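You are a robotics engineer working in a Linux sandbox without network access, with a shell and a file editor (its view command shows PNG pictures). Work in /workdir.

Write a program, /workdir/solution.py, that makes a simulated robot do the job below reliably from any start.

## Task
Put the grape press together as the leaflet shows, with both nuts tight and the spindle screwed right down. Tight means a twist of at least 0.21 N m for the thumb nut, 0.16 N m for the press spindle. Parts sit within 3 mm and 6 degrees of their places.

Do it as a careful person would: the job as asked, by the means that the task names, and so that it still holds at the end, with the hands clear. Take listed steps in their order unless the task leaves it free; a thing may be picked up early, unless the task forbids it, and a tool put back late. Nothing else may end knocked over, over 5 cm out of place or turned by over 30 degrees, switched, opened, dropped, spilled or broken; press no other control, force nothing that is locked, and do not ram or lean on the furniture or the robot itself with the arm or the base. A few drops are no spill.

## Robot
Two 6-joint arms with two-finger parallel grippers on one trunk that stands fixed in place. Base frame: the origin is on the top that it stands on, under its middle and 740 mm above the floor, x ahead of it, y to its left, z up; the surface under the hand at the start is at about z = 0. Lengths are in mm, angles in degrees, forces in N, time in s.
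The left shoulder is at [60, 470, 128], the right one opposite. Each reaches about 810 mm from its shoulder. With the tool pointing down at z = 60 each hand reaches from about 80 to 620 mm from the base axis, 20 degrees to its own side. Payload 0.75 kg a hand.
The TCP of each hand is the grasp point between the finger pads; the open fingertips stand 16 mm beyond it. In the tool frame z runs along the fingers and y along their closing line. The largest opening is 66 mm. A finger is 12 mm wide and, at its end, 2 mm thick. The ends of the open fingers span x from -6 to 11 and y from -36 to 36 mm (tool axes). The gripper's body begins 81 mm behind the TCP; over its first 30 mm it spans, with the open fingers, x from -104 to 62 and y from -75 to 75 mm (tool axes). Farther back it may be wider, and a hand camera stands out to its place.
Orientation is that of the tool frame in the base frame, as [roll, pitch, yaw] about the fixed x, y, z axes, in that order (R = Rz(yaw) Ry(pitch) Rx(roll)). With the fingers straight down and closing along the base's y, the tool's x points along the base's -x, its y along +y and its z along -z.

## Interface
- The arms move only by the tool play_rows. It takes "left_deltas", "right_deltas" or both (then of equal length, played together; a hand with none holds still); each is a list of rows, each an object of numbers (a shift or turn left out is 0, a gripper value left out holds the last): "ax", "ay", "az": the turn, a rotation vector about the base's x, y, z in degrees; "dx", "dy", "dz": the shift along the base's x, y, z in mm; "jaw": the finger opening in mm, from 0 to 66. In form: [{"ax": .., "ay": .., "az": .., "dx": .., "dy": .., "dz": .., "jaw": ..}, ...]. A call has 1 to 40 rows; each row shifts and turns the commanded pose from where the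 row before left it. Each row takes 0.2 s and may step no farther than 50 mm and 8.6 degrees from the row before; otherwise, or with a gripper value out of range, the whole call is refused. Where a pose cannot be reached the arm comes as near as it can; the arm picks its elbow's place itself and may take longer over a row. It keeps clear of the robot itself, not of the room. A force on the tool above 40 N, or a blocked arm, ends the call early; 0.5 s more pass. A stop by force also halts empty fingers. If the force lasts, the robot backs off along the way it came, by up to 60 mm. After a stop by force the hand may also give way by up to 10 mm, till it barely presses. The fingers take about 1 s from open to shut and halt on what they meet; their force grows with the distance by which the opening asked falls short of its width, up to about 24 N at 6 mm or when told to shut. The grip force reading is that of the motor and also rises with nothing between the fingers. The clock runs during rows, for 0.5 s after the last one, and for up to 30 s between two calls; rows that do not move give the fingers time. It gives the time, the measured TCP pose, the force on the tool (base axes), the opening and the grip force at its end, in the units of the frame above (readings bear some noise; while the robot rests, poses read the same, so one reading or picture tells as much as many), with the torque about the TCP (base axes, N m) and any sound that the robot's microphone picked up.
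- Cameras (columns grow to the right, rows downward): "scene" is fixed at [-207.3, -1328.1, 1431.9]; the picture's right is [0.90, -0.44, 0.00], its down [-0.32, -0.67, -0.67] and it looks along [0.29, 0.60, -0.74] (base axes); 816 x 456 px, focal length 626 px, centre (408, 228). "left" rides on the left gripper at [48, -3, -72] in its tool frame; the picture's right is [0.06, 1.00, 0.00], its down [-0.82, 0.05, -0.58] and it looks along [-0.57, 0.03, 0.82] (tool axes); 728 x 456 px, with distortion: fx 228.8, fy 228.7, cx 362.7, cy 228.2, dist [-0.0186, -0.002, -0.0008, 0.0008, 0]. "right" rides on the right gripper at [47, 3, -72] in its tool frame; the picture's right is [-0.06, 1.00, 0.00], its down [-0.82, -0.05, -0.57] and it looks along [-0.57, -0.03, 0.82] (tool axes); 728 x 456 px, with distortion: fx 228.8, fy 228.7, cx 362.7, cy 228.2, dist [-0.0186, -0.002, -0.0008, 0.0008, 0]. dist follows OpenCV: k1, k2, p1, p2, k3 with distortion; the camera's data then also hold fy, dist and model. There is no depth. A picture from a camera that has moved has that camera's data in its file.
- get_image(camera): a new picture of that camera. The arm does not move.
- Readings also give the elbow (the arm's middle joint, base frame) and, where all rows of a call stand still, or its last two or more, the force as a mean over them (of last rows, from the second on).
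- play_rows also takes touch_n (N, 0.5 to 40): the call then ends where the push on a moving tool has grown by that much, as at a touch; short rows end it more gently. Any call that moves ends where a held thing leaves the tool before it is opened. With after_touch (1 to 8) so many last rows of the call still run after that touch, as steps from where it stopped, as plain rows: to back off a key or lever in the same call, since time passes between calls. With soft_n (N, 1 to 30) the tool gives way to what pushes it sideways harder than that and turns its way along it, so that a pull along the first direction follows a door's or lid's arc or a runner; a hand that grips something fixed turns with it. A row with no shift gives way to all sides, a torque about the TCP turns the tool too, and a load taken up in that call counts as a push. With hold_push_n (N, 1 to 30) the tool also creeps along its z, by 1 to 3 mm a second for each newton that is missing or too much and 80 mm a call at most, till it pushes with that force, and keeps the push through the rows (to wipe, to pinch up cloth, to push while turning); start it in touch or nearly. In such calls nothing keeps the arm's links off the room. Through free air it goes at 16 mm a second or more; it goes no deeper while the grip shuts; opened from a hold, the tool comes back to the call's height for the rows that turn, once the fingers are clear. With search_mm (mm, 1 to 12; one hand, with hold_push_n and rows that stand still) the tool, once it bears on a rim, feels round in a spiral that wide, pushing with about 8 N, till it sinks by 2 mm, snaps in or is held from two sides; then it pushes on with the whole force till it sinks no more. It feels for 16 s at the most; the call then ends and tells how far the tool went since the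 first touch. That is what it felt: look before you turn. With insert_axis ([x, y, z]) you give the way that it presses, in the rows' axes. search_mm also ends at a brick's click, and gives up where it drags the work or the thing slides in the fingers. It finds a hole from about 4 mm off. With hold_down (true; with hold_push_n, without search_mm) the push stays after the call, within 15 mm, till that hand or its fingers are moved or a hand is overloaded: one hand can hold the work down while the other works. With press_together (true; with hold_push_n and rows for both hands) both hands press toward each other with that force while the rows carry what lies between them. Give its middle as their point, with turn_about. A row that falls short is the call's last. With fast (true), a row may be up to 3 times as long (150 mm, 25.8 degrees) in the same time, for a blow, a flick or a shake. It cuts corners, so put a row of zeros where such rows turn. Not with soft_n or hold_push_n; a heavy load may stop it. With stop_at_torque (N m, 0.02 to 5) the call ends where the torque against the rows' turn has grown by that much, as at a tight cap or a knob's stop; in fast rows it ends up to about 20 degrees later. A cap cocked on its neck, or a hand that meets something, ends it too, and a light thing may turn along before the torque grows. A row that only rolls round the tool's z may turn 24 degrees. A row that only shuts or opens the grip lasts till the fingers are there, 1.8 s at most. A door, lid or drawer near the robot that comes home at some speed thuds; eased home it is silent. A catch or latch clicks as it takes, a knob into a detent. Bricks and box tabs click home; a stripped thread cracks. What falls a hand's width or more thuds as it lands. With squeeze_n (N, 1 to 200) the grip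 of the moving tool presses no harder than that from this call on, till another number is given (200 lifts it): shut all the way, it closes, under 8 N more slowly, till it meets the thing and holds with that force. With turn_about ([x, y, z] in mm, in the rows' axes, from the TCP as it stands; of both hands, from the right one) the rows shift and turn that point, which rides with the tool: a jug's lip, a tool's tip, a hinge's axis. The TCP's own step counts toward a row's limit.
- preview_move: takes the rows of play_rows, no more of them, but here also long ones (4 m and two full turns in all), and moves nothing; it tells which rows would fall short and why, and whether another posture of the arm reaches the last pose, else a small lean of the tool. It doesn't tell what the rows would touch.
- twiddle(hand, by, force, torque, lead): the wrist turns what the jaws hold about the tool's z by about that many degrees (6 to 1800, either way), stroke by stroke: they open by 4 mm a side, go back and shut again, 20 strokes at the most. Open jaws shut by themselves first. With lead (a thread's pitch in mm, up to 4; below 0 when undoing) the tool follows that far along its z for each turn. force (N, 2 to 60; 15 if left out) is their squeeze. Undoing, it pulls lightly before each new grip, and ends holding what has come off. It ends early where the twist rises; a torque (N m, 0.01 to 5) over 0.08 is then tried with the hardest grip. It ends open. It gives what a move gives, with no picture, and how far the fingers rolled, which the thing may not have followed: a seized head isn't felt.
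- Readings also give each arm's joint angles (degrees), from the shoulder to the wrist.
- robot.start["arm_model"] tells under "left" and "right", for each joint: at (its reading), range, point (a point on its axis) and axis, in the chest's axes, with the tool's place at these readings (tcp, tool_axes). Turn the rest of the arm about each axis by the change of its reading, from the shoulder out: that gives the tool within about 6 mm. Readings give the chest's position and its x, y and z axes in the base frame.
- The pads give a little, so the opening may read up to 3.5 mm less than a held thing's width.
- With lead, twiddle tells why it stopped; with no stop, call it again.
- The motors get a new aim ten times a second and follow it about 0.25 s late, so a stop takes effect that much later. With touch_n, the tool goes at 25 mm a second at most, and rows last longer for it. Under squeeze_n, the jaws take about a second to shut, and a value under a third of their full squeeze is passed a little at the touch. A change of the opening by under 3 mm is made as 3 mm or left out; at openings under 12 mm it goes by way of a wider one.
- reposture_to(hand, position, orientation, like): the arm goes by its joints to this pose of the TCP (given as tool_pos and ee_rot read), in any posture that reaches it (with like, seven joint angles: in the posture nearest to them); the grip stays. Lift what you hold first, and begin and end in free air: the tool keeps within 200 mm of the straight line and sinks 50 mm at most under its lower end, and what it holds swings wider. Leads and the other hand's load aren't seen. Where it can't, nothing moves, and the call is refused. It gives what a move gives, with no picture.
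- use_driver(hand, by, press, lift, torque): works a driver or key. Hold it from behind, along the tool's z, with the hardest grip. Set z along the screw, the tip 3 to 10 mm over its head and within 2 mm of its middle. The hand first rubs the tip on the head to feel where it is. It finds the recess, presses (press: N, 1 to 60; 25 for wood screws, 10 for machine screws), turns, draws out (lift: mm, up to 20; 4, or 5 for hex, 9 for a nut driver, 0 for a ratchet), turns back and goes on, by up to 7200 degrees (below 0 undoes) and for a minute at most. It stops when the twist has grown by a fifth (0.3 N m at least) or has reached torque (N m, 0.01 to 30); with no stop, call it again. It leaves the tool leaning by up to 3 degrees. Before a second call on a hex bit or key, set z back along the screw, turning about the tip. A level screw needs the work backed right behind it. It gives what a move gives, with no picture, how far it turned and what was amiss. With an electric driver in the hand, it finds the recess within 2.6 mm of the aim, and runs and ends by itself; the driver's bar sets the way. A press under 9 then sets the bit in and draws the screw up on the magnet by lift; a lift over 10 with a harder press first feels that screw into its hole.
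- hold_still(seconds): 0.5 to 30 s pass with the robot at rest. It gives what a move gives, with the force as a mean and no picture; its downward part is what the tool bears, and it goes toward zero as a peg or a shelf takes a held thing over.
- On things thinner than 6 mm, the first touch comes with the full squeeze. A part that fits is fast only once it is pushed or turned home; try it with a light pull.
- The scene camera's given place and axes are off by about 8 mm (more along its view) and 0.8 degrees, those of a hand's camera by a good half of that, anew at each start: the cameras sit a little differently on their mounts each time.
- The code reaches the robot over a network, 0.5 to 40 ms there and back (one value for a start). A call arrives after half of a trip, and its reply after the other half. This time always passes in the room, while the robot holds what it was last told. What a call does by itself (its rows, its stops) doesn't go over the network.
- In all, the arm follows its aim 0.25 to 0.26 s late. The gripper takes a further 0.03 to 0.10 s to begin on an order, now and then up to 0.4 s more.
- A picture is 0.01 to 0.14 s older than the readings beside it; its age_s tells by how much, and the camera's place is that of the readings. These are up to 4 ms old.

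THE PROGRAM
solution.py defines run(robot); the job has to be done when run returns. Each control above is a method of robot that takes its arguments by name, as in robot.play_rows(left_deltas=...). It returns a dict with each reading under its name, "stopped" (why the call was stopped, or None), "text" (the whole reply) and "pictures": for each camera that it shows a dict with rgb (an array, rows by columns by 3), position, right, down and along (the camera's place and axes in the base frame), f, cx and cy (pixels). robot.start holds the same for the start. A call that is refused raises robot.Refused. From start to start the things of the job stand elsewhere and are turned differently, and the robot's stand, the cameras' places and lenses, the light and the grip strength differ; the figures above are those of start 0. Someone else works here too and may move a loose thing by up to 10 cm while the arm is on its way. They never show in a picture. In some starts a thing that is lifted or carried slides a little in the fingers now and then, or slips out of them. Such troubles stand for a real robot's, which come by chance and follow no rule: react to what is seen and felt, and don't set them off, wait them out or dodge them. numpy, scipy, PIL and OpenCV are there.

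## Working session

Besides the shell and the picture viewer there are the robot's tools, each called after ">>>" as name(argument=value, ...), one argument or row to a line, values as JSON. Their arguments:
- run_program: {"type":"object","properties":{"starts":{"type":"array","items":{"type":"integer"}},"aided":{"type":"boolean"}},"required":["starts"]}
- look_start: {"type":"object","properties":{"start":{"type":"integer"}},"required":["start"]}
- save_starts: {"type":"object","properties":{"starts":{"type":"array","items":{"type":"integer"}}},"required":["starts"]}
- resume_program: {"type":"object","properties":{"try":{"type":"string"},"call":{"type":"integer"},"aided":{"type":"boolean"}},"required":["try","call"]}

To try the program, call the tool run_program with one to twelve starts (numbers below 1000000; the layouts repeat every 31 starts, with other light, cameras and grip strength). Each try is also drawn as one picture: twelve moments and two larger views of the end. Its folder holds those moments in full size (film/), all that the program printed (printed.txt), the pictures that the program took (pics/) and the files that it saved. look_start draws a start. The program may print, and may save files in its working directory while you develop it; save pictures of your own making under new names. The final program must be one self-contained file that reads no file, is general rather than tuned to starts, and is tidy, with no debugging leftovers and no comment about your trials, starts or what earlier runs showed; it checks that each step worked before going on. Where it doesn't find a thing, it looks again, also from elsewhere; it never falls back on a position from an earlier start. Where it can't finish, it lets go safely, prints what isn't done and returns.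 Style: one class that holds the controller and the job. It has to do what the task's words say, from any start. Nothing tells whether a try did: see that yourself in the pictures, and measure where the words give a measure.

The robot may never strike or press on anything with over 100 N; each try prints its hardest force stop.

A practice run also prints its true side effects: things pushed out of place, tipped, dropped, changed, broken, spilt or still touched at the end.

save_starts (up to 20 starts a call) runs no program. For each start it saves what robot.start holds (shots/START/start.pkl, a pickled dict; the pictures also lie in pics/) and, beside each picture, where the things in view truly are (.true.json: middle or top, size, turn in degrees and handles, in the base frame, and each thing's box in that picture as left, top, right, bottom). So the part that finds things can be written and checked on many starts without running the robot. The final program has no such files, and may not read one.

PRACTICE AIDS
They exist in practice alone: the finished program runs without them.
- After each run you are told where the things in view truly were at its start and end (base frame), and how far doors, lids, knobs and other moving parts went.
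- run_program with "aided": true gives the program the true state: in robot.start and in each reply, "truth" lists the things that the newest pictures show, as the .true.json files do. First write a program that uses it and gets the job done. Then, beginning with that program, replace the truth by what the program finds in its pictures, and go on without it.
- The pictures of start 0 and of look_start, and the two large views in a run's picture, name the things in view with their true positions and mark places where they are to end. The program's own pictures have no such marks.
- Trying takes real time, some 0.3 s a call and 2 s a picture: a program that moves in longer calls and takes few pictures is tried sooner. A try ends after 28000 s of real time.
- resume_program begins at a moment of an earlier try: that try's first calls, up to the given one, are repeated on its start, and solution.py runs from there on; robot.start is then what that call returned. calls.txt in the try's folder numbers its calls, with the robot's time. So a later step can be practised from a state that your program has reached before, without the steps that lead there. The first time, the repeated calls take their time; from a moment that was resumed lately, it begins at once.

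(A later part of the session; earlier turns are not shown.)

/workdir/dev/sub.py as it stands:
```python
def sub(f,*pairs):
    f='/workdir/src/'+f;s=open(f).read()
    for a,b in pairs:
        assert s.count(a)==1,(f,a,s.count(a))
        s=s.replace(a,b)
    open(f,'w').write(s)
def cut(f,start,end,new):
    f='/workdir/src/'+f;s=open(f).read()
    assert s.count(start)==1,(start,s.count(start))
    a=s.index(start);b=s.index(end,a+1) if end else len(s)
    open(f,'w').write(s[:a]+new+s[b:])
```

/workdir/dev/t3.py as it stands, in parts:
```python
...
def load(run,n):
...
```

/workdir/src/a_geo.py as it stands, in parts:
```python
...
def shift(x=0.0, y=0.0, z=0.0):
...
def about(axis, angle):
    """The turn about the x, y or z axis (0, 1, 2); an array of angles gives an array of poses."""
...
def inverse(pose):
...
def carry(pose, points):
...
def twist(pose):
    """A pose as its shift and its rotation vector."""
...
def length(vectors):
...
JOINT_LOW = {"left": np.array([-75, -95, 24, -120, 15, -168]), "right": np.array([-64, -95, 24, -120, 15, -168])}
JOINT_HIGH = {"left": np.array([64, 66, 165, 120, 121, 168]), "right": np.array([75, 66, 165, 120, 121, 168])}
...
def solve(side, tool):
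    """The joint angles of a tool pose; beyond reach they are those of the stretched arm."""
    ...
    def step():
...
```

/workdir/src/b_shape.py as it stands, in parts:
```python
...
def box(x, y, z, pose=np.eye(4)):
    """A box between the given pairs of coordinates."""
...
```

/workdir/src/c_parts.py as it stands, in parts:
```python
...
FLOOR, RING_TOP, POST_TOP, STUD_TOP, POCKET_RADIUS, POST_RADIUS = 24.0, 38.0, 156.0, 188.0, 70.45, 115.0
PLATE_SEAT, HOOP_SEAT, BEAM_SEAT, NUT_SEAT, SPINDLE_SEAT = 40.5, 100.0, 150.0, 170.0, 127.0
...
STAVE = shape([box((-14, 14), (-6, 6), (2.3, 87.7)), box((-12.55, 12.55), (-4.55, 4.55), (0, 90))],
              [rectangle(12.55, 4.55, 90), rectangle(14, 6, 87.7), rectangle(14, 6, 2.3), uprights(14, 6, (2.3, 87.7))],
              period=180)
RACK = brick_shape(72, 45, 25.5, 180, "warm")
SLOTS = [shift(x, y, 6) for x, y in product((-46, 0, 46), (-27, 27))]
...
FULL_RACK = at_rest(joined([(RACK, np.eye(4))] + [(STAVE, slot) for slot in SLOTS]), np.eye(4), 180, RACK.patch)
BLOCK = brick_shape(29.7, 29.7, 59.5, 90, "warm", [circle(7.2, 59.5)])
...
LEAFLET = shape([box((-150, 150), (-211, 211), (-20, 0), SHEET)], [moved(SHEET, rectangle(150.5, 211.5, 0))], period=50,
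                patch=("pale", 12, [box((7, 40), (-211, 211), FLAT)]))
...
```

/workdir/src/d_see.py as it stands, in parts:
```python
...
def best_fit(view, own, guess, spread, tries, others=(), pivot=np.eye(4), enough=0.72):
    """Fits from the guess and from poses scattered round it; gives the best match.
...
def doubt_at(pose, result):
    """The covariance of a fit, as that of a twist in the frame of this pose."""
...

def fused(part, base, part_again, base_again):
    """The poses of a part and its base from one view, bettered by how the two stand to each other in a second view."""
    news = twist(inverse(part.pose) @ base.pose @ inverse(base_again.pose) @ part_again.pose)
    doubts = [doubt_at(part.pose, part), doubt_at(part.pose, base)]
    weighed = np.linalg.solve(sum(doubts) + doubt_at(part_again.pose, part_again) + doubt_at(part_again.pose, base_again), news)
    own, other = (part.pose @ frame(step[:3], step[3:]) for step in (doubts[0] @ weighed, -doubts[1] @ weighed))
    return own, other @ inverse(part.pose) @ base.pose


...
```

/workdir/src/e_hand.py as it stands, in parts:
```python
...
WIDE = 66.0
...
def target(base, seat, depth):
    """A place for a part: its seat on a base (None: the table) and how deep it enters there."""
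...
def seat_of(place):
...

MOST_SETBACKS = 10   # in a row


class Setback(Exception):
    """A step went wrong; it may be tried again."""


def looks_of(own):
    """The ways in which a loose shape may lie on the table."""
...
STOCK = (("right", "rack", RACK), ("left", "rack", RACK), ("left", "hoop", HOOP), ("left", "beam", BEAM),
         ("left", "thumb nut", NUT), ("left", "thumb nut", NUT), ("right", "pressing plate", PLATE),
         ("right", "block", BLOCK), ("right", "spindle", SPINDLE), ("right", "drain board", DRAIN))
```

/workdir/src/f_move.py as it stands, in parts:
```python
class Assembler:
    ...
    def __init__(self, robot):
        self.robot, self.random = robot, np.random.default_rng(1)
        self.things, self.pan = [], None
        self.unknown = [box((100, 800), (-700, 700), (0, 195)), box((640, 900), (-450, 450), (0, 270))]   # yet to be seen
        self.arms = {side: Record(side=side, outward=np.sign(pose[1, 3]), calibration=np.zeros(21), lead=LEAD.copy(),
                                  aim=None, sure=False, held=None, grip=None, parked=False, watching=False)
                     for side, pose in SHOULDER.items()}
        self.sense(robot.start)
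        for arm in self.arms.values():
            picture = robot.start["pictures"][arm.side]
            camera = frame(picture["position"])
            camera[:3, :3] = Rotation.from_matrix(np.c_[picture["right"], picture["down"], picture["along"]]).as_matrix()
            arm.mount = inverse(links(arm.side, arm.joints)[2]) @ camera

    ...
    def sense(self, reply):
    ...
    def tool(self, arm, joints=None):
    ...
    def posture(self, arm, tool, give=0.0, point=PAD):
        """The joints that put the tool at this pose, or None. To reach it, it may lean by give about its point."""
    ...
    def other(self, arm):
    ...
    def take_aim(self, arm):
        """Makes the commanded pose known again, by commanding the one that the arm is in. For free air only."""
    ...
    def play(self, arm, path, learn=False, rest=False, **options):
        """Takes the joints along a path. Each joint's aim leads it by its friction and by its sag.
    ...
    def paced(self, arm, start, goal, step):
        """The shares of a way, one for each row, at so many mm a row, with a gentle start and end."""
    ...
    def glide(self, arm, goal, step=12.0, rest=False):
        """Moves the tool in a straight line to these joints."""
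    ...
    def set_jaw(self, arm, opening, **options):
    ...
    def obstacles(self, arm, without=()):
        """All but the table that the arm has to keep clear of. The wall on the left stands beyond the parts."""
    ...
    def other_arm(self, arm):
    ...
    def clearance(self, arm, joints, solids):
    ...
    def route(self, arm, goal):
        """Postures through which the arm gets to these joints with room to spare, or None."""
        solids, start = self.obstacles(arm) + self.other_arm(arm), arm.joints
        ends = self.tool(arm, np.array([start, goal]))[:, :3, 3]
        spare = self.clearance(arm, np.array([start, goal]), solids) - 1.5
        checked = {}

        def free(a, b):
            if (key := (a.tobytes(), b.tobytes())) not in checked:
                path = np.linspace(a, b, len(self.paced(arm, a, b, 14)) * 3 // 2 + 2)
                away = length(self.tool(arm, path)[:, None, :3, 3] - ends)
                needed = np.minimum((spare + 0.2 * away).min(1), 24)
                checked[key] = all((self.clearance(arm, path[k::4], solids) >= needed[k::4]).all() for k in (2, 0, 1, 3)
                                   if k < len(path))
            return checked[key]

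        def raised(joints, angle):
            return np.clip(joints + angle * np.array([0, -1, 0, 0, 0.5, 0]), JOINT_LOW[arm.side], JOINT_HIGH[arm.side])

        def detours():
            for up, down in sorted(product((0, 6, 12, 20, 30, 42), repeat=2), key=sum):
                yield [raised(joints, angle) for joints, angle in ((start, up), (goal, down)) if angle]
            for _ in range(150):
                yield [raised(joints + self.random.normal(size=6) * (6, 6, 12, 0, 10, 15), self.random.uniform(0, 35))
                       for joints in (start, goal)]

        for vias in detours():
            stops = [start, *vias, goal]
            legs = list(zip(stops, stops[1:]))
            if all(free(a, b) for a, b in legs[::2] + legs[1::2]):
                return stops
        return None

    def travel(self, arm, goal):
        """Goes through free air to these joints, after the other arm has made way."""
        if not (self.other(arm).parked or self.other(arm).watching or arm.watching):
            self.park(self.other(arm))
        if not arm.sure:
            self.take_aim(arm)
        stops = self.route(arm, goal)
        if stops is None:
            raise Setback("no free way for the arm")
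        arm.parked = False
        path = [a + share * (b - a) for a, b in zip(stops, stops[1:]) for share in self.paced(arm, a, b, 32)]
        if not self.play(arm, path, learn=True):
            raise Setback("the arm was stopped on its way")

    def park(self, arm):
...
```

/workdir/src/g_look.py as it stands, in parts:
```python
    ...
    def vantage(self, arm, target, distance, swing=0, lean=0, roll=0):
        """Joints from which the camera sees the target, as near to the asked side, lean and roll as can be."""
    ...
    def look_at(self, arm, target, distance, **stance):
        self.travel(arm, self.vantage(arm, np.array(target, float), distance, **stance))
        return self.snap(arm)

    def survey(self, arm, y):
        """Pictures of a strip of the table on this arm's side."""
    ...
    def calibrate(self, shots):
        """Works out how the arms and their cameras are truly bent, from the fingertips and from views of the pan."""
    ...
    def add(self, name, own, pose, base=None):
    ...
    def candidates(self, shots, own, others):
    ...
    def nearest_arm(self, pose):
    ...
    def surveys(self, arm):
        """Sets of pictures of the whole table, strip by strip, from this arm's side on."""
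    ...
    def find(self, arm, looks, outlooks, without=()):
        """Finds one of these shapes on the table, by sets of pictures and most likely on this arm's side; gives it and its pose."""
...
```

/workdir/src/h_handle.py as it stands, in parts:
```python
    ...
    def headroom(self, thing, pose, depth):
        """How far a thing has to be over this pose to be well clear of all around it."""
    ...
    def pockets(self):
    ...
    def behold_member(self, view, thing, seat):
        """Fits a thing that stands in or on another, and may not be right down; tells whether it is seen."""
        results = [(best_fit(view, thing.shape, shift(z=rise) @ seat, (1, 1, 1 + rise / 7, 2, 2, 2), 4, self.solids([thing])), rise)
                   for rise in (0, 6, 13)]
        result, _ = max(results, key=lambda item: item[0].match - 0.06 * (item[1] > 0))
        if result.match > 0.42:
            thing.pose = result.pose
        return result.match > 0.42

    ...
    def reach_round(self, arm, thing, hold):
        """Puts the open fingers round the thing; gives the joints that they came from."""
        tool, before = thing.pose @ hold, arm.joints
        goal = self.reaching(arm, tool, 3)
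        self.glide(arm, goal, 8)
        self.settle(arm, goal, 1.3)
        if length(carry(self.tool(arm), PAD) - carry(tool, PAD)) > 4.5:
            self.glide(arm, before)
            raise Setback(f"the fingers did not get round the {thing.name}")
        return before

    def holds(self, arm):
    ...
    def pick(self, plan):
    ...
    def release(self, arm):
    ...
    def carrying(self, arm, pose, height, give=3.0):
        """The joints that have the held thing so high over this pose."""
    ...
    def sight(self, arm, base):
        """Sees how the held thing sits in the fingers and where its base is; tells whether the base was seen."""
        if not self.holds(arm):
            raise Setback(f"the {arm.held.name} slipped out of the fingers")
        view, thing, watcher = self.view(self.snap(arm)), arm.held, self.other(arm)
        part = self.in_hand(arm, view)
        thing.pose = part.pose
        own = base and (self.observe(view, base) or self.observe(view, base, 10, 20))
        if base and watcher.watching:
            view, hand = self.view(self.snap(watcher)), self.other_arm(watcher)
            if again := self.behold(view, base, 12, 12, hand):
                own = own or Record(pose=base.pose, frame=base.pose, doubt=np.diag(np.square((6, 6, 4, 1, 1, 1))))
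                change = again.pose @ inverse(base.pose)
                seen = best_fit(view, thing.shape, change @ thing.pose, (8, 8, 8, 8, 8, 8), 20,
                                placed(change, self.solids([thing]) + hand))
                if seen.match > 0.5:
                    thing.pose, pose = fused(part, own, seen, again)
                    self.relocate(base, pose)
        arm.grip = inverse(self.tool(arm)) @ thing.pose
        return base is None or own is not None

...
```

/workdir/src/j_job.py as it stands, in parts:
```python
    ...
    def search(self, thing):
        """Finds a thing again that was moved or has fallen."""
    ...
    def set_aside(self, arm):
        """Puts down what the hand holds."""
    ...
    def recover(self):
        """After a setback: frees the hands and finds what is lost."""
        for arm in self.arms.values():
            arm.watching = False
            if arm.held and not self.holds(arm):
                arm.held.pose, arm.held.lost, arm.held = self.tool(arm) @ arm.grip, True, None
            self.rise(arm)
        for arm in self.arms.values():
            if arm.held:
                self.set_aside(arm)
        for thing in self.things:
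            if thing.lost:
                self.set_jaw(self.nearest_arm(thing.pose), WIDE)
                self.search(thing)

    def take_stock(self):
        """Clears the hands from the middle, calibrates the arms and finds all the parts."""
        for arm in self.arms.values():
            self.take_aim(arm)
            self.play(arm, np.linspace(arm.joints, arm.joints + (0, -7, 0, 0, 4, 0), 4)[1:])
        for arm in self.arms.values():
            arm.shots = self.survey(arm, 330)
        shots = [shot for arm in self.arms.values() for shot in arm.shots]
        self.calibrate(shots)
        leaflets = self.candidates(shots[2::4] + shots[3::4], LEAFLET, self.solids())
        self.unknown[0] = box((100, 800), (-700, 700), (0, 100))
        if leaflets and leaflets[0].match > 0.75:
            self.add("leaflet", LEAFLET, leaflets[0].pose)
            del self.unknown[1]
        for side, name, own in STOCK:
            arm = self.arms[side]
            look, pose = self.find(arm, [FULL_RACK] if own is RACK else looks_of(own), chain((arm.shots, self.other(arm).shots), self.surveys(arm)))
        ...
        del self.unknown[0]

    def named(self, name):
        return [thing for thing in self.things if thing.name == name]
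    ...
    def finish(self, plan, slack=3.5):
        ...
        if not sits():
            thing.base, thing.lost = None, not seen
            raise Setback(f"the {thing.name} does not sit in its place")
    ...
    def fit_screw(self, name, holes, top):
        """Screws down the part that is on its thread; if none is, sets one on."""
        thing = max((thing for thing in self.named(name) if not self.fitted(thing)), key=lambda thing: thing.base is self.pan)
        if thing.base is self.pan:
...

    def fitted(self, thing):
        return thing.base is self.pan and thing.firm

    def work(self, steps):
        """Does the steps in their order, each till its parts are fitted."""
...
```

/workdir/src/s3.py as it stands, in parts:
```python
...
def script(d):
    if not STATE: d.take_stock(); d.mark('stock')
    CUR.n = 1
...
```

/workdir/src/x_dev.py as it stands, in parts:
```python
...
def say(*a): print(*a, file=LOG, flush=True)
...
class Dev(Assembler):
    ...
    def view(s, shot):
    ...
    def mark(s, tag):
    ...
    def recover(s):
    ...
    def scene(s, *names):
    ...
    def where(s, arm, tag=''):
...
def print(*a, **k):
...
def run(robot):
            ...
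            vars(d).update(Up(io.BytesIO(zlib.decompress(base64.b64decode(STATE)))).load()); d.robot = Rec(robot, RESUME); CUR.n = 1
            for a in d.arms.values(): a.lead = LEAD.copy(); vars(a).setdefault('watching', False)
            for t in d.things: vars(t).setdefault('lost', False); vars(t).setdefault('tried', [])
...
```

```bash
cd /workdir/dev; cat > e1.py <<'EOF'
from sub import *
cut('f_move.py','        checked = {}\n','    def travel(self','''        checked = {}

        def free(a, b, margin):
            if (key := (a.tobytes(), b.tobytes(), margin)) not in checked:
                path = np.linspace(a, b, len(self.paced(arm, a, b, 14)) * 3 // 2 + 2)
                away = length(self.tool(arm, path)[:, None, :3, 3] - ends)
                needed = np.minimum((spare + margin / 120 * away).min(1), margin)
                checked[key] = all((self.clearance(arm, path[k::4], solids) >= needed[k::4]).all() for k in (2, 0, 1, 3)
                                   if k < len(path))
            return checked[key]

        def raised(joints, angle):
            return np.clip(joints + angle * np.array([0, -1, 0, 0, 0.5, 0]), JOINT_LOW[arm.side], JOINT_HIGH[arm.side])

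        def ways_up(joints):
            yield []
            for angle in (6, 12, 20, 30, 42):
                yield [raised(joints, angle)]
                if (above := self.posture(arm, shift(z=7 * angle) @ self.tool(arm, joints), 2 * angle)) is not None:
                    yield [above]

        ways = sorted(product(enumerate(ways_up(start)), enumerate(ways_up(goal))), key=lambda way: way[0][0] + way[1][0])
        plain = [up + down for (_, up), (_, down) in ways]
        odd = [[raised(joints + self.random.normal(size=6) * (6, 6, 12, 0, 10, 15), self.random.uniform(0, 35))
                for joints in (start, goal)] for _ in range(150)]
        for detours, margin in product((plain, odd), (24, 12)):
            for vias in detours:
                stops = [start, *vias, goal]
                legs = list(zip(stops, stops[1:]))
                if all(free(a, b, margin) for a, b in legs[::2] + legs[1::2]):
                    return stops
        return None

''')
sub('h_handle.py',
('''                   for rise in (0, 6, 13)]''','''                   for rise in ((0,) if thing.firm else (0, 6, 13))]'''),
('''            self.glide(arm, before)
            raise Setback(f"the fingers did not''','''            self.glide(arm, before)
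            self.search(thing)
            raise Setback(f"the fingers did not'''),
('''            self.glide(arm, before)
            raise Setback(f"the grip on''','''            self.glide(arm, before)
            self.search(thing)
            raise Setback(f"the grip on'''),
('''                seen = best_fit(view, thing.shape, change @ thing.pose, (8, 8, 8, 8, 8, 8), 20,''',
 '''                seen = best_fit(view, thing.shape, change @ thing.pose, (8, 8, 8, 3, 3, 3), 20,'''),
('fused(part, own, seen, again)','fused(part, own, seen, again, view.eye)'))
sub('d_see.py',
('''def fused(part, base, part_again, base_again):
    """The poses of a part and its base from one view, bettered by how the two stand to each other in a second view."""
''','''def fused(part, base, part_again, base_again, eye):
    """The poses of a part and its base from one view, bettered by how the two stand to each other in a second view.

    The second view is from the eye, and farther off: it tells little about the part's turn and distance."""
'''),
('''    weighed = np.linalg.solve(sum(doubts) + doubt_at(part_again.pose, part_again) + doubt_at(part_again.pose, base_again), news)
''','''    ray = np.r_[carry(inverse(part_again.pose), eye), 0, 0, 0] / 40
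    vague = np.outer(ray, ray) + np.diag(np.square([0.4] * 3 + [4] * 3))
    weighed = np.linalg.solve(sum(doubts) + doubt_at(part_again.pose, part_again) + doubt_at(part_again.pose, base_again) + vague, news)
'''))
sub('j_job.py',('thing.base, thing.lost = None, not seen','thing.base, thing.lost = None, True'))
EOF
python e1.py; cat > t7.py <<'EOF'
from t3 import *
np.set_printoptions(precision=1,suppress=True,linewidth=200)
import re
log=open('/workdir/runs/039_start3/log.txt').read()
for n,side in ((177,'right'),(883,'left')):
    d=load('039_start3',n); arm=d.arms[side]
    to=np.array([l for l in re.findall(r'^(\d+) pick.* to \[(.*)\]',log,re.M) if int(l[0])<n][-1][1].split(),float)
    place=min(d.pockets(),key=lambda p:length(seat_of(p)[:3,3]-to)) if n==177 else target(d.pan,shift(z=100)@about(2,15),14)
    rise=d.headroom(arm.held,seat_of(place),place.depth); goal=d.carrying(arm,seat_of(place),rise,(rise-place.depth)/5+3)
    t=time.time(); r=d.route(arm,goal); print(np.array(r),time.time()-t)
    solids=d.obstacles(arm)+d.other_arm(arm)
    for a,b in zip(r,r[1:]): print(d.clearance(arm,np.linspace(a,b,12),solids))
EOF
python t7.py
```

```text
[[ 51.8   8.3  97.8   7.3  64.5 -43.6]
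 [ 51.8   6.1  84.6   6.8  79.9 -41.8]
 [ 67.8  35.   41.9   8.1  93.6 -49.3]] 0.2127542495727539
[16.9 17.6 17.5 17.1 16.9 16.9 17.1 19.6 24.  29.1 30.  30. ]
[30.  30.  30.  30.  30.  30.  30.  30.  30.  30.  28.5 15. ]
[[-14.8   6.9 118.3   0.1  55.8  -0.9]
 [-14.8  -5.1 118.3   0.1  61.8  -0.9]
 [-48.4  16.   72.6   0.1  89.5  -3.1]
 [-48.4  22.   72.6   0.1  86.5  -3.1]] 0.4829244613647461
[20.5 22.7 22.9 24.3 26.7 29.9 30.  30.  30.  30.  30.  30. ]
[30.  30.  30.  29.4 17.7 21.5 28.8 30.  25.5 23.5 27.3 17.5]
[17.5 18.4 19.3 20.3 20.6 20.  20.1 20.8 21.4 22.1 22.8 23.4]
```

```bash
cd /workdir/dev; cat > e2.py <<'EOF'
from sub import *
sub('e_hand.py',('''MOST_SETBACKS = 10   # in a row


class Setback(Exception):
    """A step went wrong; it may be tried again."""
''','''Setback = RuntimeError   # a step went wrong; it may be tried again
MOST_SETBACKS = 10   # in a row
'''))
sub('g_look.py',('''        self.travel(arm, self.vantage(arm, np.array(target, float), distance, **stance))
''','''        self.travel(arm, self.vantage(arm, np.array(target, float), distance, **stance))
        if not arm.held:
            self.set_jaw(arm, WIDE)
'''))
sub('f_move.py',('''        self.things, self.pan = [], None
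''','''        self.things, self.pan, self.wanted = [], None, list(STOCK)
'''),('parked=False, watching=False)','parked=False, watching=False, shots=[])'))
sub('j_job.py',('''                self.set_jaw(self.nearest_arm(thing.pose), WIDE)
''',''))
cut('j_job.py','    def take_stock(self)','    def named(self','''    def get_bearings(self):
        """Clears the hands from the middle, takes pictures of the table, and calibrates the arms on the pan."""
        for arm in self.arms.values():
            self.take_aim(arm)
            self.play(arm, np.linspace(arm.joints, arm.joints + (0, -7, 0, 0, 4, 0), 4)[1:])
        for arm in self.arms.values():
            arm.shots = self.survey(arm, 330)
        shots = [shot for arm in self.arms.values() for shot in arm.shots]
        self.calibrate(shots)
        leaflets = self.candidates(shots[2::4] + shots[3::4], LEAFLET, self.solids())
        self.unknown[0] = box((100, 800), (-700, 700), (0, 100))
        if leaflets and leaflets[0].match > 0.75:
            self.add("leaflet", LEAFLET, leaflets[0].pose)
            del self.unknown[1]

    def take_stock(self):
        """Finds the next of the things on the table. The block is only in the way, and need not be found."""
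        side, name, own = self.wanted[0]
        arm = self.arms[side]
        outlooks = chain((arm.shots, self.other(arm).shots), self.surveys(arm))
        look, pose = self.find(arm, [FULL_RACK] if own is RACK else looks_of(own), outlooks)
        if look is not None:
            thing = self.add(name, own, pose @ look.rest)
            thing.rest = look.rest
            for slot in SLOTS if own is RACK else ():
                self.add("stave", STAVE, pose @ slot, thing)
        elif own is not BLOCK:
            raise Setback(f"the {name} was not found")
        del self.wanted[0]
        if not self.wanted:
            del self.unknown[0]

''')
cut('j_job.py','    def work(self',None,'''    def unfitted(self, name):
        return [thing for thing in self.named(name) if not self.fitted(thing)]

    def persist(self, left, step, *details):
        """Repeats a step till nothing is left for it to do, and recovers from its setbacks."""
        setbacks, shaken = 0, False
        while (before := left()) or shaken:
            try:
                if shaken:
                    self.recover()
                shaken = False
                if before:
                    step(*details)
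                setbacks *= left() >= before
            except (Setback, self.robot.Refused) as setback:
                print(f"Setback: {setback}.")
                setbacks, shaken = setbacks + 1, True
                if setbacks > MOST_SETBACKS:
                    raise

    def steps(self):
        """The leaflet's steps: the parts' name, how they are fitted and where."""
        return (("drain board", self.fit_part, shift(z=FLOOR), RING_TOP - FLOOR),
                ("stave", self.fit_stave),
                ("hoop", self.fit_part, shift(z=HOOP_SEAT) @ about(2, 15), 14),
                ("pressing plate", self.fit_part, shift(z=PLATE_SEAT), HOOP_SEAT + 18 - PLATE_SEAT),
                ("beam", self.fit_part, shift(z=BEAM_SEAT), STUD_TOP - BEAM_SEAT),
                ("thumb nut", self.fit_screw, (-POST_RADIUS, POST_RADIUS), STUD_TOP),
                ("spindle", self.fit_screw, (0,), BEAM_SEAT + 28))

    def prepare(self):
        self.persist(lambda: self.pan is None, self.get_bearings)
        self.persist(lambda: len(self.wanted), self.take_stock)

    def assemble(self, steps):
        for name, step, *details in steps:
            self.persist(lambda: len(self.unfitted(name)), step, name, *details)

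    def stand_down(self, arm):
        """Lets go of what the hand may still hold, on a free spot or else on what is below, and takes the hand clear."""
        arm.watching = False
        with suppress(Setback, self.robot.Refused):
            self.rise(arm)
            if arm.held and self.holds(arm):
                self.set_aside(arm)
        with suppress(Setback, self.robot.Refused):
            if arm.held and self.holds(arm):
                self.sense(self.robot.play_rows(**{f"{arm.side}_deltas": [{"dz": -10}] * 40}, touch_n=18))
                arm.aim, arm.sure = arm.joints.copy(), False
                self.release(arm)
            arm.held = None
            self.park(arm)

    def do_job(self):
        try:
            self.prepare()
            self.assemble(self.steps())
        except (Setback, self.robot.Refused):
            print("Giving up.")
        finally:
            for arm in sorted(self.arms.values(), key=lambda arm: arm.parked):
                self.stand_down(arm)
            undone = [name for name, *_ in self.steps() if self.unfitted(name) or not self.named(name)]
            print(f"Not fitted: {', '.join(undone)}." if undone else "The press is put together.")
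''')
sub('j_job.py',('''thing = max((thing for thing in self.named(name) if not self.fitted(thing)), key=lambda thing: thing.base is self.pan)''','''thing = max(self.unfitted(name), key=lambda thing: thing.base is self.pan)'''),
('''    def fitted(self, thing):
        return thing.base is self.pan and thing.firm

''',''),('if not self.fitted(thing)]','if not (thing.base is self.pan and thing.firm)]'))
EOF
python e2.py; cd ../src; cat > s1.py <<'EOF'
MOST_SETBACKS = 5
def script(d):
    if not STATE: d.prepare(); d.mark('stock')
    CUR.n = 1
    d.assemble(d.steps())
    for a in sorted(d.arms.values(), key=lambda arm: arm.parked): d.stand_down(a)
    d.scene('pan', 'stave', 'hoop', 'plate', 'bar', 'drain')
EOF
cat > s0.py <<'EOF'
MOST_SETBACKS = 0
def script(d):
    d.prepare(); d.mark('stock')
    for t in d.things:
        if t.name != 'stave': say(t.name, twist(t.pose @ inverse(t.rest)))
EOF
sed -i 's/d.take_stock()/d.prepare()/; s/d.work(/d.assemble(/' s3.py s2.py; sed -i "s/vars(a).setdefault('watching', False)/vars(a).setdefault('watching', False); vars(a).setdefault('shots', [])/" x_dev.py; ./build.sh s0.py; cat ../dev/lay.py; ls ../shots
```

```text
from lib import *
import json
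P={}
for k in range(16):
    for f in glob.glob(f'/workdir/shots/{k}/**/*.true.json',recursive=True):
        t=json.load(open(f)); t=t if isinstance(t,list) else t.get('things',t)
        for o in t:
            if 'pan' in o['name']: P[k]=o
if __name__=='__main__':
  print(P[0])
  for k,o in sorted(P.items()):
    T=shift(*o['centre'][:2])@about(2,o['yaw'])@shift(0,10)
    c=T[:2,3]; ps=[carry(T,(s*115,0,0))[:2] for s in (-1,1)]
    D=lambda p:[round(length(p-S[:2,3])) for S in SHOULDER.values()]
    print(k,c.round(),round(o['yaw']),'centre',D(c),'posts',[(p.round().tolist(),D(p)) for p in ps])
0
1
10
11
12
13
14
15
2
3
4
5
6
7
8
9
```

>>> run_program(
  starts=[4,5,6,7,11,12,13,14],
  aided=true,
)

```text
start 4: the program ran to its end; ended at 480 s after 182 calls; force stops 0; side effects: none; picture: runs/040_start4/film.png
truly, at the start (base frame, mm): grape press pan middle [389.0, -6.0, 94.0], turned -11.0 degrees; drain board middle [549.0, -232.0, 17.0], turned -100.0 degrees; oak stave middle [278.0, 266.0, 51.0], turned -90.0 degrees; oak stave middle [278.0, 220.0, 51.0], turned -90.0 degrees; oak stave middle [278.0, 174.0, 51.0], turned -90.0 degrees; oak stave middle [332.0, 266.0, 51.0], turned -90.0 degrees; oak stave middle [332.0, 220.0, 51.0], turned -90.0 degrees; oak stave middle [332.0, 174.0, 51.0], turned -90.0 degrees; oak stave middle [301.0, -194.0, 51.0], turned -87.0 degrees; oak stave middle [303.0, -240.0, 51.0], turned -87.0 degrees; oak stave middle [306.0, -286.0, 51.0], turned -87.0 degrees; oak stave middle [355.0, -191.0, 51.0], turned -87.0 degrees; oak stave middle [357.0, -237.0, 51.0], turned -87.0 degrees; oak stave middle [360.0, -283.0, 51.0], turned -87.0 degrees; basket hoop middle [464.0, 243.0,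 9.0], turned -81.0 degrees; pressing plate middle [549.0, -417.0, 43.0], turned -111.0 degrees
truly, at the end (base frame, mm): grape press pan middle [389.0, -6.0, 94.0], turned -11.0 degrees; drain board middle [549.0, -232.0, 17.0], turned -100.0 degrees; oak stave middle [278.0, 266.0, 51.0], turned -90.0 degrees; oak stave middle [278.0, 220.0, 51.0], turned -90.0 degrees; oak stave middle [278.0, 174.0, 51.0], turned -90.0 degrees; oak stave middle [332.0, 266.0, 51.0], turned -90.0 degrees; oak stave middle [332.0, 220.0, 51.0], turned -90.0 degrees; oak stave middle [332.0, 174.0, 51.0], turned -90.0 degrees; oak stave middle [301.0, -194.0, 51.0], turned -87.0 degrees; oak stave middle [303.0, -240.0, 51.0], turned -87.0 degrees; oak stave middle [306.0, -286.0, 51.0], turned -87.0 degrees; oak stave middle [355.0, -191.0, 51.0], turned -87.0 degrees; oak stave middle [357.0, -237.0, 51.0], turned -87.0 degrees; oak stave middle [360.0, -283.0, 51.0], turned -87.0 degrees; basket hoop middle [464.0, 243.0, 9.0], turned -81.0 degrees; pressing plate middle [549.0, -417.0, 43.0], turned -111.0 degrees
Setback: the spindle was not found.
FAILED 182 RuntimeError('the spindle was not found')

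start 5: the program ran to its end; ended at 222 s after 85 calls; force stops 0; side effects: none; picture: runs/040_start5/film.png
truly, at the start (base frame, mm): grape press pan middle [401.0, 101.0, 94.0], turned 175.0 degrees; drain board middle [496.0, -169.0, 17.0], turned -83.0 degrees; oak stave middle [265.0, 375.0, 51.0], turned -93.0 degrees; oak stave middle [262.0, 329.0, 51.0], turned -93.0 degrees; oak stave middle [260.0, 283.0, 51.0], turned -93.0 degrees; oak stave middle [319.0, 372.0, 51.0], turned -93.0 degrees; oak stave middle [316.0, 326.0, 51.0], turned -93.0 degrees; oak stave middle [314.0, 280.0, 51.0], turned -93.0 degrees; oak stave middle [254.0, -123.0, 51.0], turned -59.0 degrees; oak stave middle [277.0, -163.0, 51.0], turned -59.0 degrees; oak stave middle [301.0, -202.0, 51.0], turned -59.0 degrees; oak stave middle [300.0, -96.0, 51.0], turned -59.0 degrees; oak stave middle [324.0, -135.0, 51.0], turned -59.0 degrees; oak stave middle [347.0, -175.0, 51.0], turned -59.0 degrees; basket hoop middle [460.0, 394.0, 9.0], turned 11.0 degrees; pressing plate middle [466.0, -333.0, 43.0], turned 169.0 degrees
truly, at the end (base frame, mm): grape press pan middle [401.0, 101.0, 94.0], turned 175.0 degrees; drain board middle [496.0, -169.0, 17.0], turned -83.0 degrees; oak stave middle [265.0, 375.0, 51.0], turned -93.0 degrees; oak stave middle [262.0, 329.0, 51.0], turned -93.0 degrees; oak stave middle [260.0, 283.0, 51.0], turned -93.0 degrees; oak stave middle [319.0, 372.0, 51.0], turned -93.0 degrees; oak stave middle [316.0, 326.0, 51.0], turned -93.0 degrees; oak stave middle [314.0, 280.0, 51.0], turned -93.0 degrees; oak stave middle [301.0, -202.0, 51.0], turned -59.0 degrees; oak stave middle [347.0, -175.0, 51.0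], turned -59.0 degrees; basket hoop middle [460.0, 394.0, 9.0], turned 11.0 degrees; pressing plate middle [466.0, -333.0, 43.0], turned 169.0 degrees; press crossbar middle [391.0, 588.0, 14.0], turned -9.0 degrees; thumb nut middle [145.0, 314.0, 7.0], turned 1.0 degrees; thumb nut middle [181.0, 523.0, 7.0], turned -132.0 degrees; press spindle middle [125.0, -269.0, 14.0], turned -98.0 degrees

start 6: the program ran to its end; ended at 207 s after 79 calls; force stops 0; side effects: none; picture: runs/040_start6/film.png
truly, at the start (base frame, mm): grape press pan middle [289.0, -63.0, 94.0], turned 12.0 degrees; drain board middle [459.0, -285.0, 17.0], turned -105.0 degrees; oak stave middle [204.0, 216.0, 51.0], turned -87.0 degrees; oak stave middle [207.0, 170.0, 51.0], turned -87.0 degrees; oak stave middle [209.0, 124.0, 51.0], turned -87.0 degrees; oak stave middle [258.0, 219.0, 51.0], turned -87.0 degrees; oak stave middle [261.0, 173.0, 51.0], turned -87.0 degrees; oak stave middle [263.0, 127.0, 51.0], turned -87.0 degrees; oak stave middle [246.0, -300.0, 51.0], turned -77.0 degrees; oak stave middle [256.0, -345.0, 51.0], turned -77.0 degrees; oak stave middle [267.0, -390.0, 51.0], turned -77.0 degrees; oak stave middle [298.0, -288.0, 51.0], turned -77.0 degrees; oak stave middle [309.0, -333.0, 51.0], turned -77.0 degrees; oak stave middle [319.0, -377.0, 51.0], turned -77.0 degrees; basket hoop middle [409.0, 188.0, 9.0], turned 4.0 degrees; pressing plate middle [516.0, -499.0, 43.0], turned 121.0 degrees
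truly, at the end (base frame, mm): grape press pan middle [289.0, -63.0, 94.0], turned 12.0 degrees; drain board middle [459.0, -285.0, 17.0], turned -105.0 degrees; oak stave middle [204.0, 216.0, 51.0], turned -87.0 degrees; oak stave middle [207.0, 170.0, 51.0], turned -87.0 degrees; oak stave middle [209.0, 124.0, 51.0], turned -87.0 degrees; oak stave middle [258.0, 219.0, 51.0], turned -87.0 degrees; oak stave middle [261.0, 173.0, 51.0], turned -87.0 degrees; oak stave middle [263.0, 127.0, 51.0], turned -87.0 degrees; oak stave middle [246.0, -300.0, 51.0], turned -77.0 degrees; oak stave middle [256.0, -345.0, 51.0], turned -77.0 degrees; oak stave middle [267.0, -390.0, 51.0], turned -77.0 degrees; oak stave middle [298.0, -288.0, 51.0], turned -77.0 degrees; oak stave middle [309.0, -333.0, 51.0], turned -77.0 degrees; oak stave middle [319.0, -377.0, 51.0], turned -77.0 degrees; basket hoop middle [409.0, 188.0, 9.0], turned 4.0 degrees; pressing plate middle [516.0, -499.0, 43.0], turned 121.0 degrees

start 7: the program ran to its end; ended at 198 s after 79 calls; force stops 0; side effects: none; picture: runs/040_start7/film.png
truly, at the start (base frame, mm): grape press pan middle [433.0, -109.0, 94.0], turned 87.0 degrees; drain board middle [496.0, -341.0, 17.0], turned 27.0 degrees; oak stave middle [189.0, 117.0, 51.0], turned -73.0 degrees; oak stave middle [203.0, 73.0, 51.0], turned -73.0 degrees; oak stave middle [217.0, 29.0, 51.0], turned -73.0 degrees; oak stave middle [241.0, 133.0, 51.0], turned -73.0 degrees; oak stave middle [254.0, 89.0, 51.0], turned -73.0 degrees; oak stave middle [268.0, 45.0, 51.0], turned -73.0 degrees; oak stave middle [245.0, -338.0, 51.0], turned -61.0 degrees; oak stave middle [267.0, -378.0, 51.0],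 turned -61.0 degrees; oak stave middle [289.0, -419.0, 51.0], turned -61.0 degrees; oak stave middle [293.0, -312.0, 51.0], turned -61.0 degrees; oak stave middle [315.0, -352.0, 51.0], turned -61.0 degrees; oak stave middle [337.0, -393.0, 51.0], turned -61.0 degrees; basket hoop middle [476.0, 143.0, 9.0], turned -176.0 degrees; pressing plate middle [438.0, -550.0, 43.0], turned 70.0 degrees
truly, at the end (base frame, mm): grape press pan middle [433.0, -109.0, 94.0], turned 87.0 degrees; drain board middle [496.0, -341.0, 17.0], turned 27.0 degrees; oak stave middle [189.0, 117.0, 51.0], turned -73.0 degrees; oak stave middle [203.0, 73.0, 51.0], turned -73.0 degrees; oak stave middle [217.0, 29.0, 51.0], turned -73.0 degrees; oak stave middle [241.0, 133.0, 51.0], turned -73.0 degrees; oak stave middle [254.0, 89.0, 51.0], turned -73.0 degrees; oak stave middle [268.0, 45.0, 51.0], turned -73.0 degrees; oak stave middle [245.0, -338.0, 51.0], turned -61.0 degrees; oak stave middle [267.0, -378.0, 51.0], turned -61.0 degrees; oak stave middle [289.0, -419.0, 51.0], turned -61.0 degrees; oak stave middle [293.0, -312.0, 51.0], turned -61.0 degrees; oak stave middle [315.0, -352.0, 51.0], turned -61.0 degrees; oak stave middle [337.0, -393.0, 51.0], turned -61.0 degrees; basket hoop middle [476.0, 143.0, 9.0], turned -176.0 degrees; pressing plate middle [438.0, -550.0, 43.0], turned 70.0 degrees

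start 11: the program ran to its end; ended at 203 s after 79 calls; force stops 0; side effects: none; picture: runs/040_start11/film.png
truly, at the start (base frame, mm): grape press pan middle [332.0, 87.0, 94.0], turned 172.0 degrees; drain board middle [466.0, -165.0, 17.0], turned 31.0 degrees; oak stave middle [307.0, 372.0, 51.0], turned -90.0 degrees; oak stave middle [307.0, 326.0, 51.0], turned -90.0 degrees; oak stave middle [308.0, 280.0, 51.0], turned -90.0 degrees; oak stave middle [361.0, 373.0, 51.0], turned -90.0 degrees; oak stave middle [361.0, 327.0, 51.0], turned -90.0 degrees; oak stave middle [362.0, 281.0, 51.0], turned -90.0 degrees; oak stave middle [182.0, -124.0, 51.0], turned -76.0 degrees; oak stave middle [193.0, -169.0, 51.0], turned -76.0 degrees; oak stave middle [204.0, -213.0, 51.0], turned -76.0 degrees; oak stave middle [234.0, -111.0, 51.0], turned -76.0 degrees; oak stave middle [245.0, -156.0, 51.0], turned -76.0 degrees; oak stave middle [256.0, -200.0, 51.0], turned -76.0 degrees; basket hoop middle [488.0, 322.0, 9.0], turned -175.0 degrees; pressing plate middle [648.0, -259.0, 43.0], turned 18.0 degrees
truly, at the end (base frame, mm): grape press pan middle [332.0, 87.0, 94.0], turned 172.0 degrees; drain board middle [466.0, -165.0, 17.0], turned 31.0 degrees; oak stave middle [307.0, 372.0, 51.0], turned -90.0 degrees; oak stave middle [307.0, 326.0, 51.0], turned -90.0 degrees; oak stave middle [308.0, 280.0, 51.0], turned -90.0 degrees; oak stave middle [361.0, 373.0, 51.0], turned -90.0 degrees; oak stave middle [361.0, 327.0, 51.0], turned -90.0 degrees; oak stave middle [362.0, 281.0, 51.0], turned -90.0 degrees; oak stave middle [182.0, -124.0, 51.0], turned -76.0 degrees; oak stave middle [193.0, -169.0, 51.0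], turned -76.0 degrees; oak stave middle [256.0, -200.0, 51.0], turned -76.0 degrees; basket hoop middle [488.0, 322.0, 9.0], turned -175.0 degrees; pressing plate middle [648.0, -259.0, 43.0], turned 18.0 degrees; press crossbar middle [411.0, 581.0, 14.0], turned -8.0 degrees; thumb nut middle [172.0, 300.0, 7.0], turned -73.0 degrees; thumb nut middle [209.0, 501.0, 7.0], turned 170.0 degrees

start 12: the program ran to its end; ended at 206 s after 79 calls; force stops 0; side effects: none; picture: runs/040_start12/film.png
truly, at the start (base frame, mm): grape press pan middle [340.0, -76.0, 94.0], turned -5.0 degrees; drain board middle [364.0, -360.0, 17.0], turned 109.0 degrees; oak stave middle [174.0, 215.0, 51.0], turned -93.0 degrees; oak stave middle [172.0, 169.0, 51.0], turned -93.0 degrees; oak stave middle [170.0, 123.0, 51.0], turned -93.0 degrees; oak stave middle [228.0, 213.0, 51.0], turned -93.0 degrees; oak stave middle [226.0, 167.0, 51.0], turned -93.0 degrees; oak stave middle [224.0, 121.0, 51.0], turned -93.0 degrees; oak stave middle [161.0, -269.0, 51.0], turned -79.0 degrees; oak stave middle [169.0, -315.0, 51.0], turned -79.0 degrees; oak stave middle [178.0, -360.0, 51.0], turned -79.0 degrees; oak stave middle [214.0, -259.0, 51.0], turned -79.0 degrees; oak stave middle [223.0, -305.0, 51.0], turned -79.0 degrees; oak stave middle [231.0, -350.0, 51.0], turned -79.0 degrees; basket hoop middle [420.0, 195.0, 9.0], turned -102.0 degrees; pressing plate middle [520.0, -512.0, 43.0], turned 85.0 degrees
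truly, at the end (base frame, mm): grape press pan middle [340.0, -76.0, 94.0], turned -5.0 degrees; drain board middle [364.0, -360.0, 17.0], turned 109.0 degrees; oak stave middle [174.0, 215.0, 51.0], turned -93.0 degrees; oak stave middle [172.0, 169.0, 51.0], turned -93.0 degrees; oak stave middle [170.0, 123.0, 51.0], turned -93.0 degrees; oak stave middle [228.0, 213.0, 51.0], turned -93.0 degrees; oak stave middle [226.0, 167.0, 51.0], turned -93.0 degrees; oak stave middle [224.0, 121.0, 51.0], turned -93.0 degrees; oak stave middle [161.0, -269.0, 51.0], turned -79.0 degrees; oak stave middle [169.0, -315.0, 51.0], turned -79.0 degrees; oak stave middle [178.0, -360.0, 51.0], turned -79.0 degrees; oak stave middle [214.0, -259.0, 51.0], turned -79.0 degrees; oak stave middle [223.0, -305.0, 51.0], turned -79.0 degrees; oak stave middle [231.0, -350.0, 51.0], turned -79.0 degrees; basket hoop middle [420.0, 195.0, 9.0], turned -102.0 degrees; pressing plate middle [520.0, -512.0, 43.0], turned 85.0 degrees

start 13: the program ran to its end; ended at 213 s after 79 calls; force stops 0; side effects: none; picture: runs/040_start13/film.png
truly, at the start (base frame, mm): grape press pan middle [347.0, -37.0, 94.0], turned -91.0 degrees; drain board middle [469.0, -262.0, 17.0], turned -86.0 degrees; oak stave middle [288.0, 253.0, 51.0], turned -95.0 degrees; oak stave middle [284.0, 207.0, 51.0], turned -95.0 degrees; oak stave middle [280.0, 161.0, 51.0], turned -95.0 degrees; oak stave middle [342.0, 248.0, 51.0], turned -95.0 degrees; oak stave middle [338.0, 202.0, 51.0], turned -95.0 degrees; oak stave middle [334.0, 156.0, 51.0], turned -95.0 degrees; oak stave middle [306.0, -224.0, 51.0], turned -93.0 degrees; oak stave middle [304.0, -270.0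, 51.0], turned -93.0 degrees; oak stave middle [301.0, -316.0, 51.0], turned -93.0 degrees; oak stave middle [360.0, -227.0, 51.0], turned -93.0 degrees; oak stave middle [358.0, -273.0, 51.0], turned -93.0 degrees; oak stave middle [355.0, -319.0, 51.0], turned -93.0 degrees; basket hoop middle [521.0, 272.0, 9.0], turned -6.0 degrees; pressing plate middle [556.0, -431.0, 43.0], turned -129.0 degrees
truly, at the end (base frame, mm): grape press pan middle [347.0, -37.0, 94.0], turned -91.0 degrees; drain board middle [469.0, -262.0, 17.0], turned -86.0 degrees; oak stave middle [288.0, 253.0, 51.0], turned -95.0 degrees; oak stave middle [284.0, 207.0, 51.0], turned -95.0 degrees; oak stave middle [280.0, 161.0, 51.0], turned -95.0 degrees; oak stave middle [342.0, 248.0, 51.0], turned -95.0 degrees; oak stave middle [338.0, 202.0, 51.0], turned -95.0 degrees; oak stave middle [334.0, 156.0, 51.0], turned -95.0 degrees; oak stave middle [306.0, -224.0, 51.0], turned -93.0 degrees; oak stave middle [304.0, -270.0, 51.0], turned -93.0 degrees; oak stave middle [301.0, -316.0, 51.0], turned -93.0 degrees; oak stave middle [360.0, -227.0, 51.0], turned -93.0 degrees; oak stave middle [358.0, -273.0, 51.0], turned -93.0 degrees; oak stave middle [355.0, -319.0, 51.0], turned -93.0 degrees; basket hoop middle [521.0, 272.0, 9.0], turned -6.0 degrees; pressing plate middle [556.0, -431.0, 43.0], turned -129.0 degrees

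start 14: the program ran to its end; ended at 277 s after 101 calls; force stops 0; side effects: none; picture: runs/040_start14/film.png
truly, at the start (base frame, mm): grape press pan middle [322.0, -4.0, 94.0], turned -168.0 degrees; drain board middle [559.0, -256.0, 17.0], turned 169.0 degrees; oak stave middle [267.0, 279.0, 51.0], turned -87.0 degrees; oak stave middle [269.0, 233.0, 51.0], turned -87.0 degrees; oak stave middle [272.0, 187.0, 51.0], turned -87.0 degrees; oak stave middle [320.0, 282.0, 51.0], turned -87.0 degrees; oak stave middle [323.0, 236.0, 51.0], turned -87.0 degrees; oak stave middle [326.0, 190.0, 51.0], turned -87.0 degrees; oak stave middle [308.0, -225.0, 51.0], turned -73.0 degrees; oak stave middle [322.0, -269.0, 51.0], turned -73.0 degrees; oak stave middle [335.0, -313.0, 51.0], turned -73.0 degrees; oak stave middle [360.0, -210.0, 51.0], turned -73.0 degrees; oak stave middle [373.0, -254.0, 51.0], turned -73.0 degrees; oak stave middle [387.0, -298.0, 51.0], turned -73.0 degrees; basket hoop middle [597.0, 416.0, 9.0], turned -15.0 degrees; pressing plate middle [565.0, -458.0, 43.0], turned 30.0 degrees
truly, at the end (base frame, mm): grape press pan middle [322.0, -4.0, 94.0], turned -168.0 degrees; drain board middle [559.0, -256.0, 17.0], turned 169.0 degrees; oak stave middle [267.0, 279.0, 51.0], turned -87.0 degrees; oak stave middle [269.0, 233.0, 51.0], turned -87.0 degrees; oak stave middle [272.0, 187.0, 51.0], turned -87.0 degrees; oak stave middle [320.0, 282.0, 51.0], turned -87.0 degrees; oak stave middle [323.0, 236.0, 51.0], turned -87.0 degrees; oak stave middle [326.0, 190.0, 51.0], turned -87.0 degrees; oak stave middle [308.0, -225.0, 51.0], turned -73.0 degrees; oak stave middle [322.0, -269.0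, 51.0], turned -73.0 degrees; oak stave middle [335.0, -313.0, 51.0], turned -73.0 degrees; oak stave middle [360.0, -210.0, 51.0], turned -73.0 degrees; oak stave middle [373.0, -254.0, 51.0], turned -73.0 degrees; oak stave middle [387.0, -298.0, 51.0], turned -73.0 degrees; basket hoop middle [597.0, 416.0, 9.0], turned -15.0 degrees; pressing plate middle [565.0, -458.0, 43.0], turned 30.0 degrees
```

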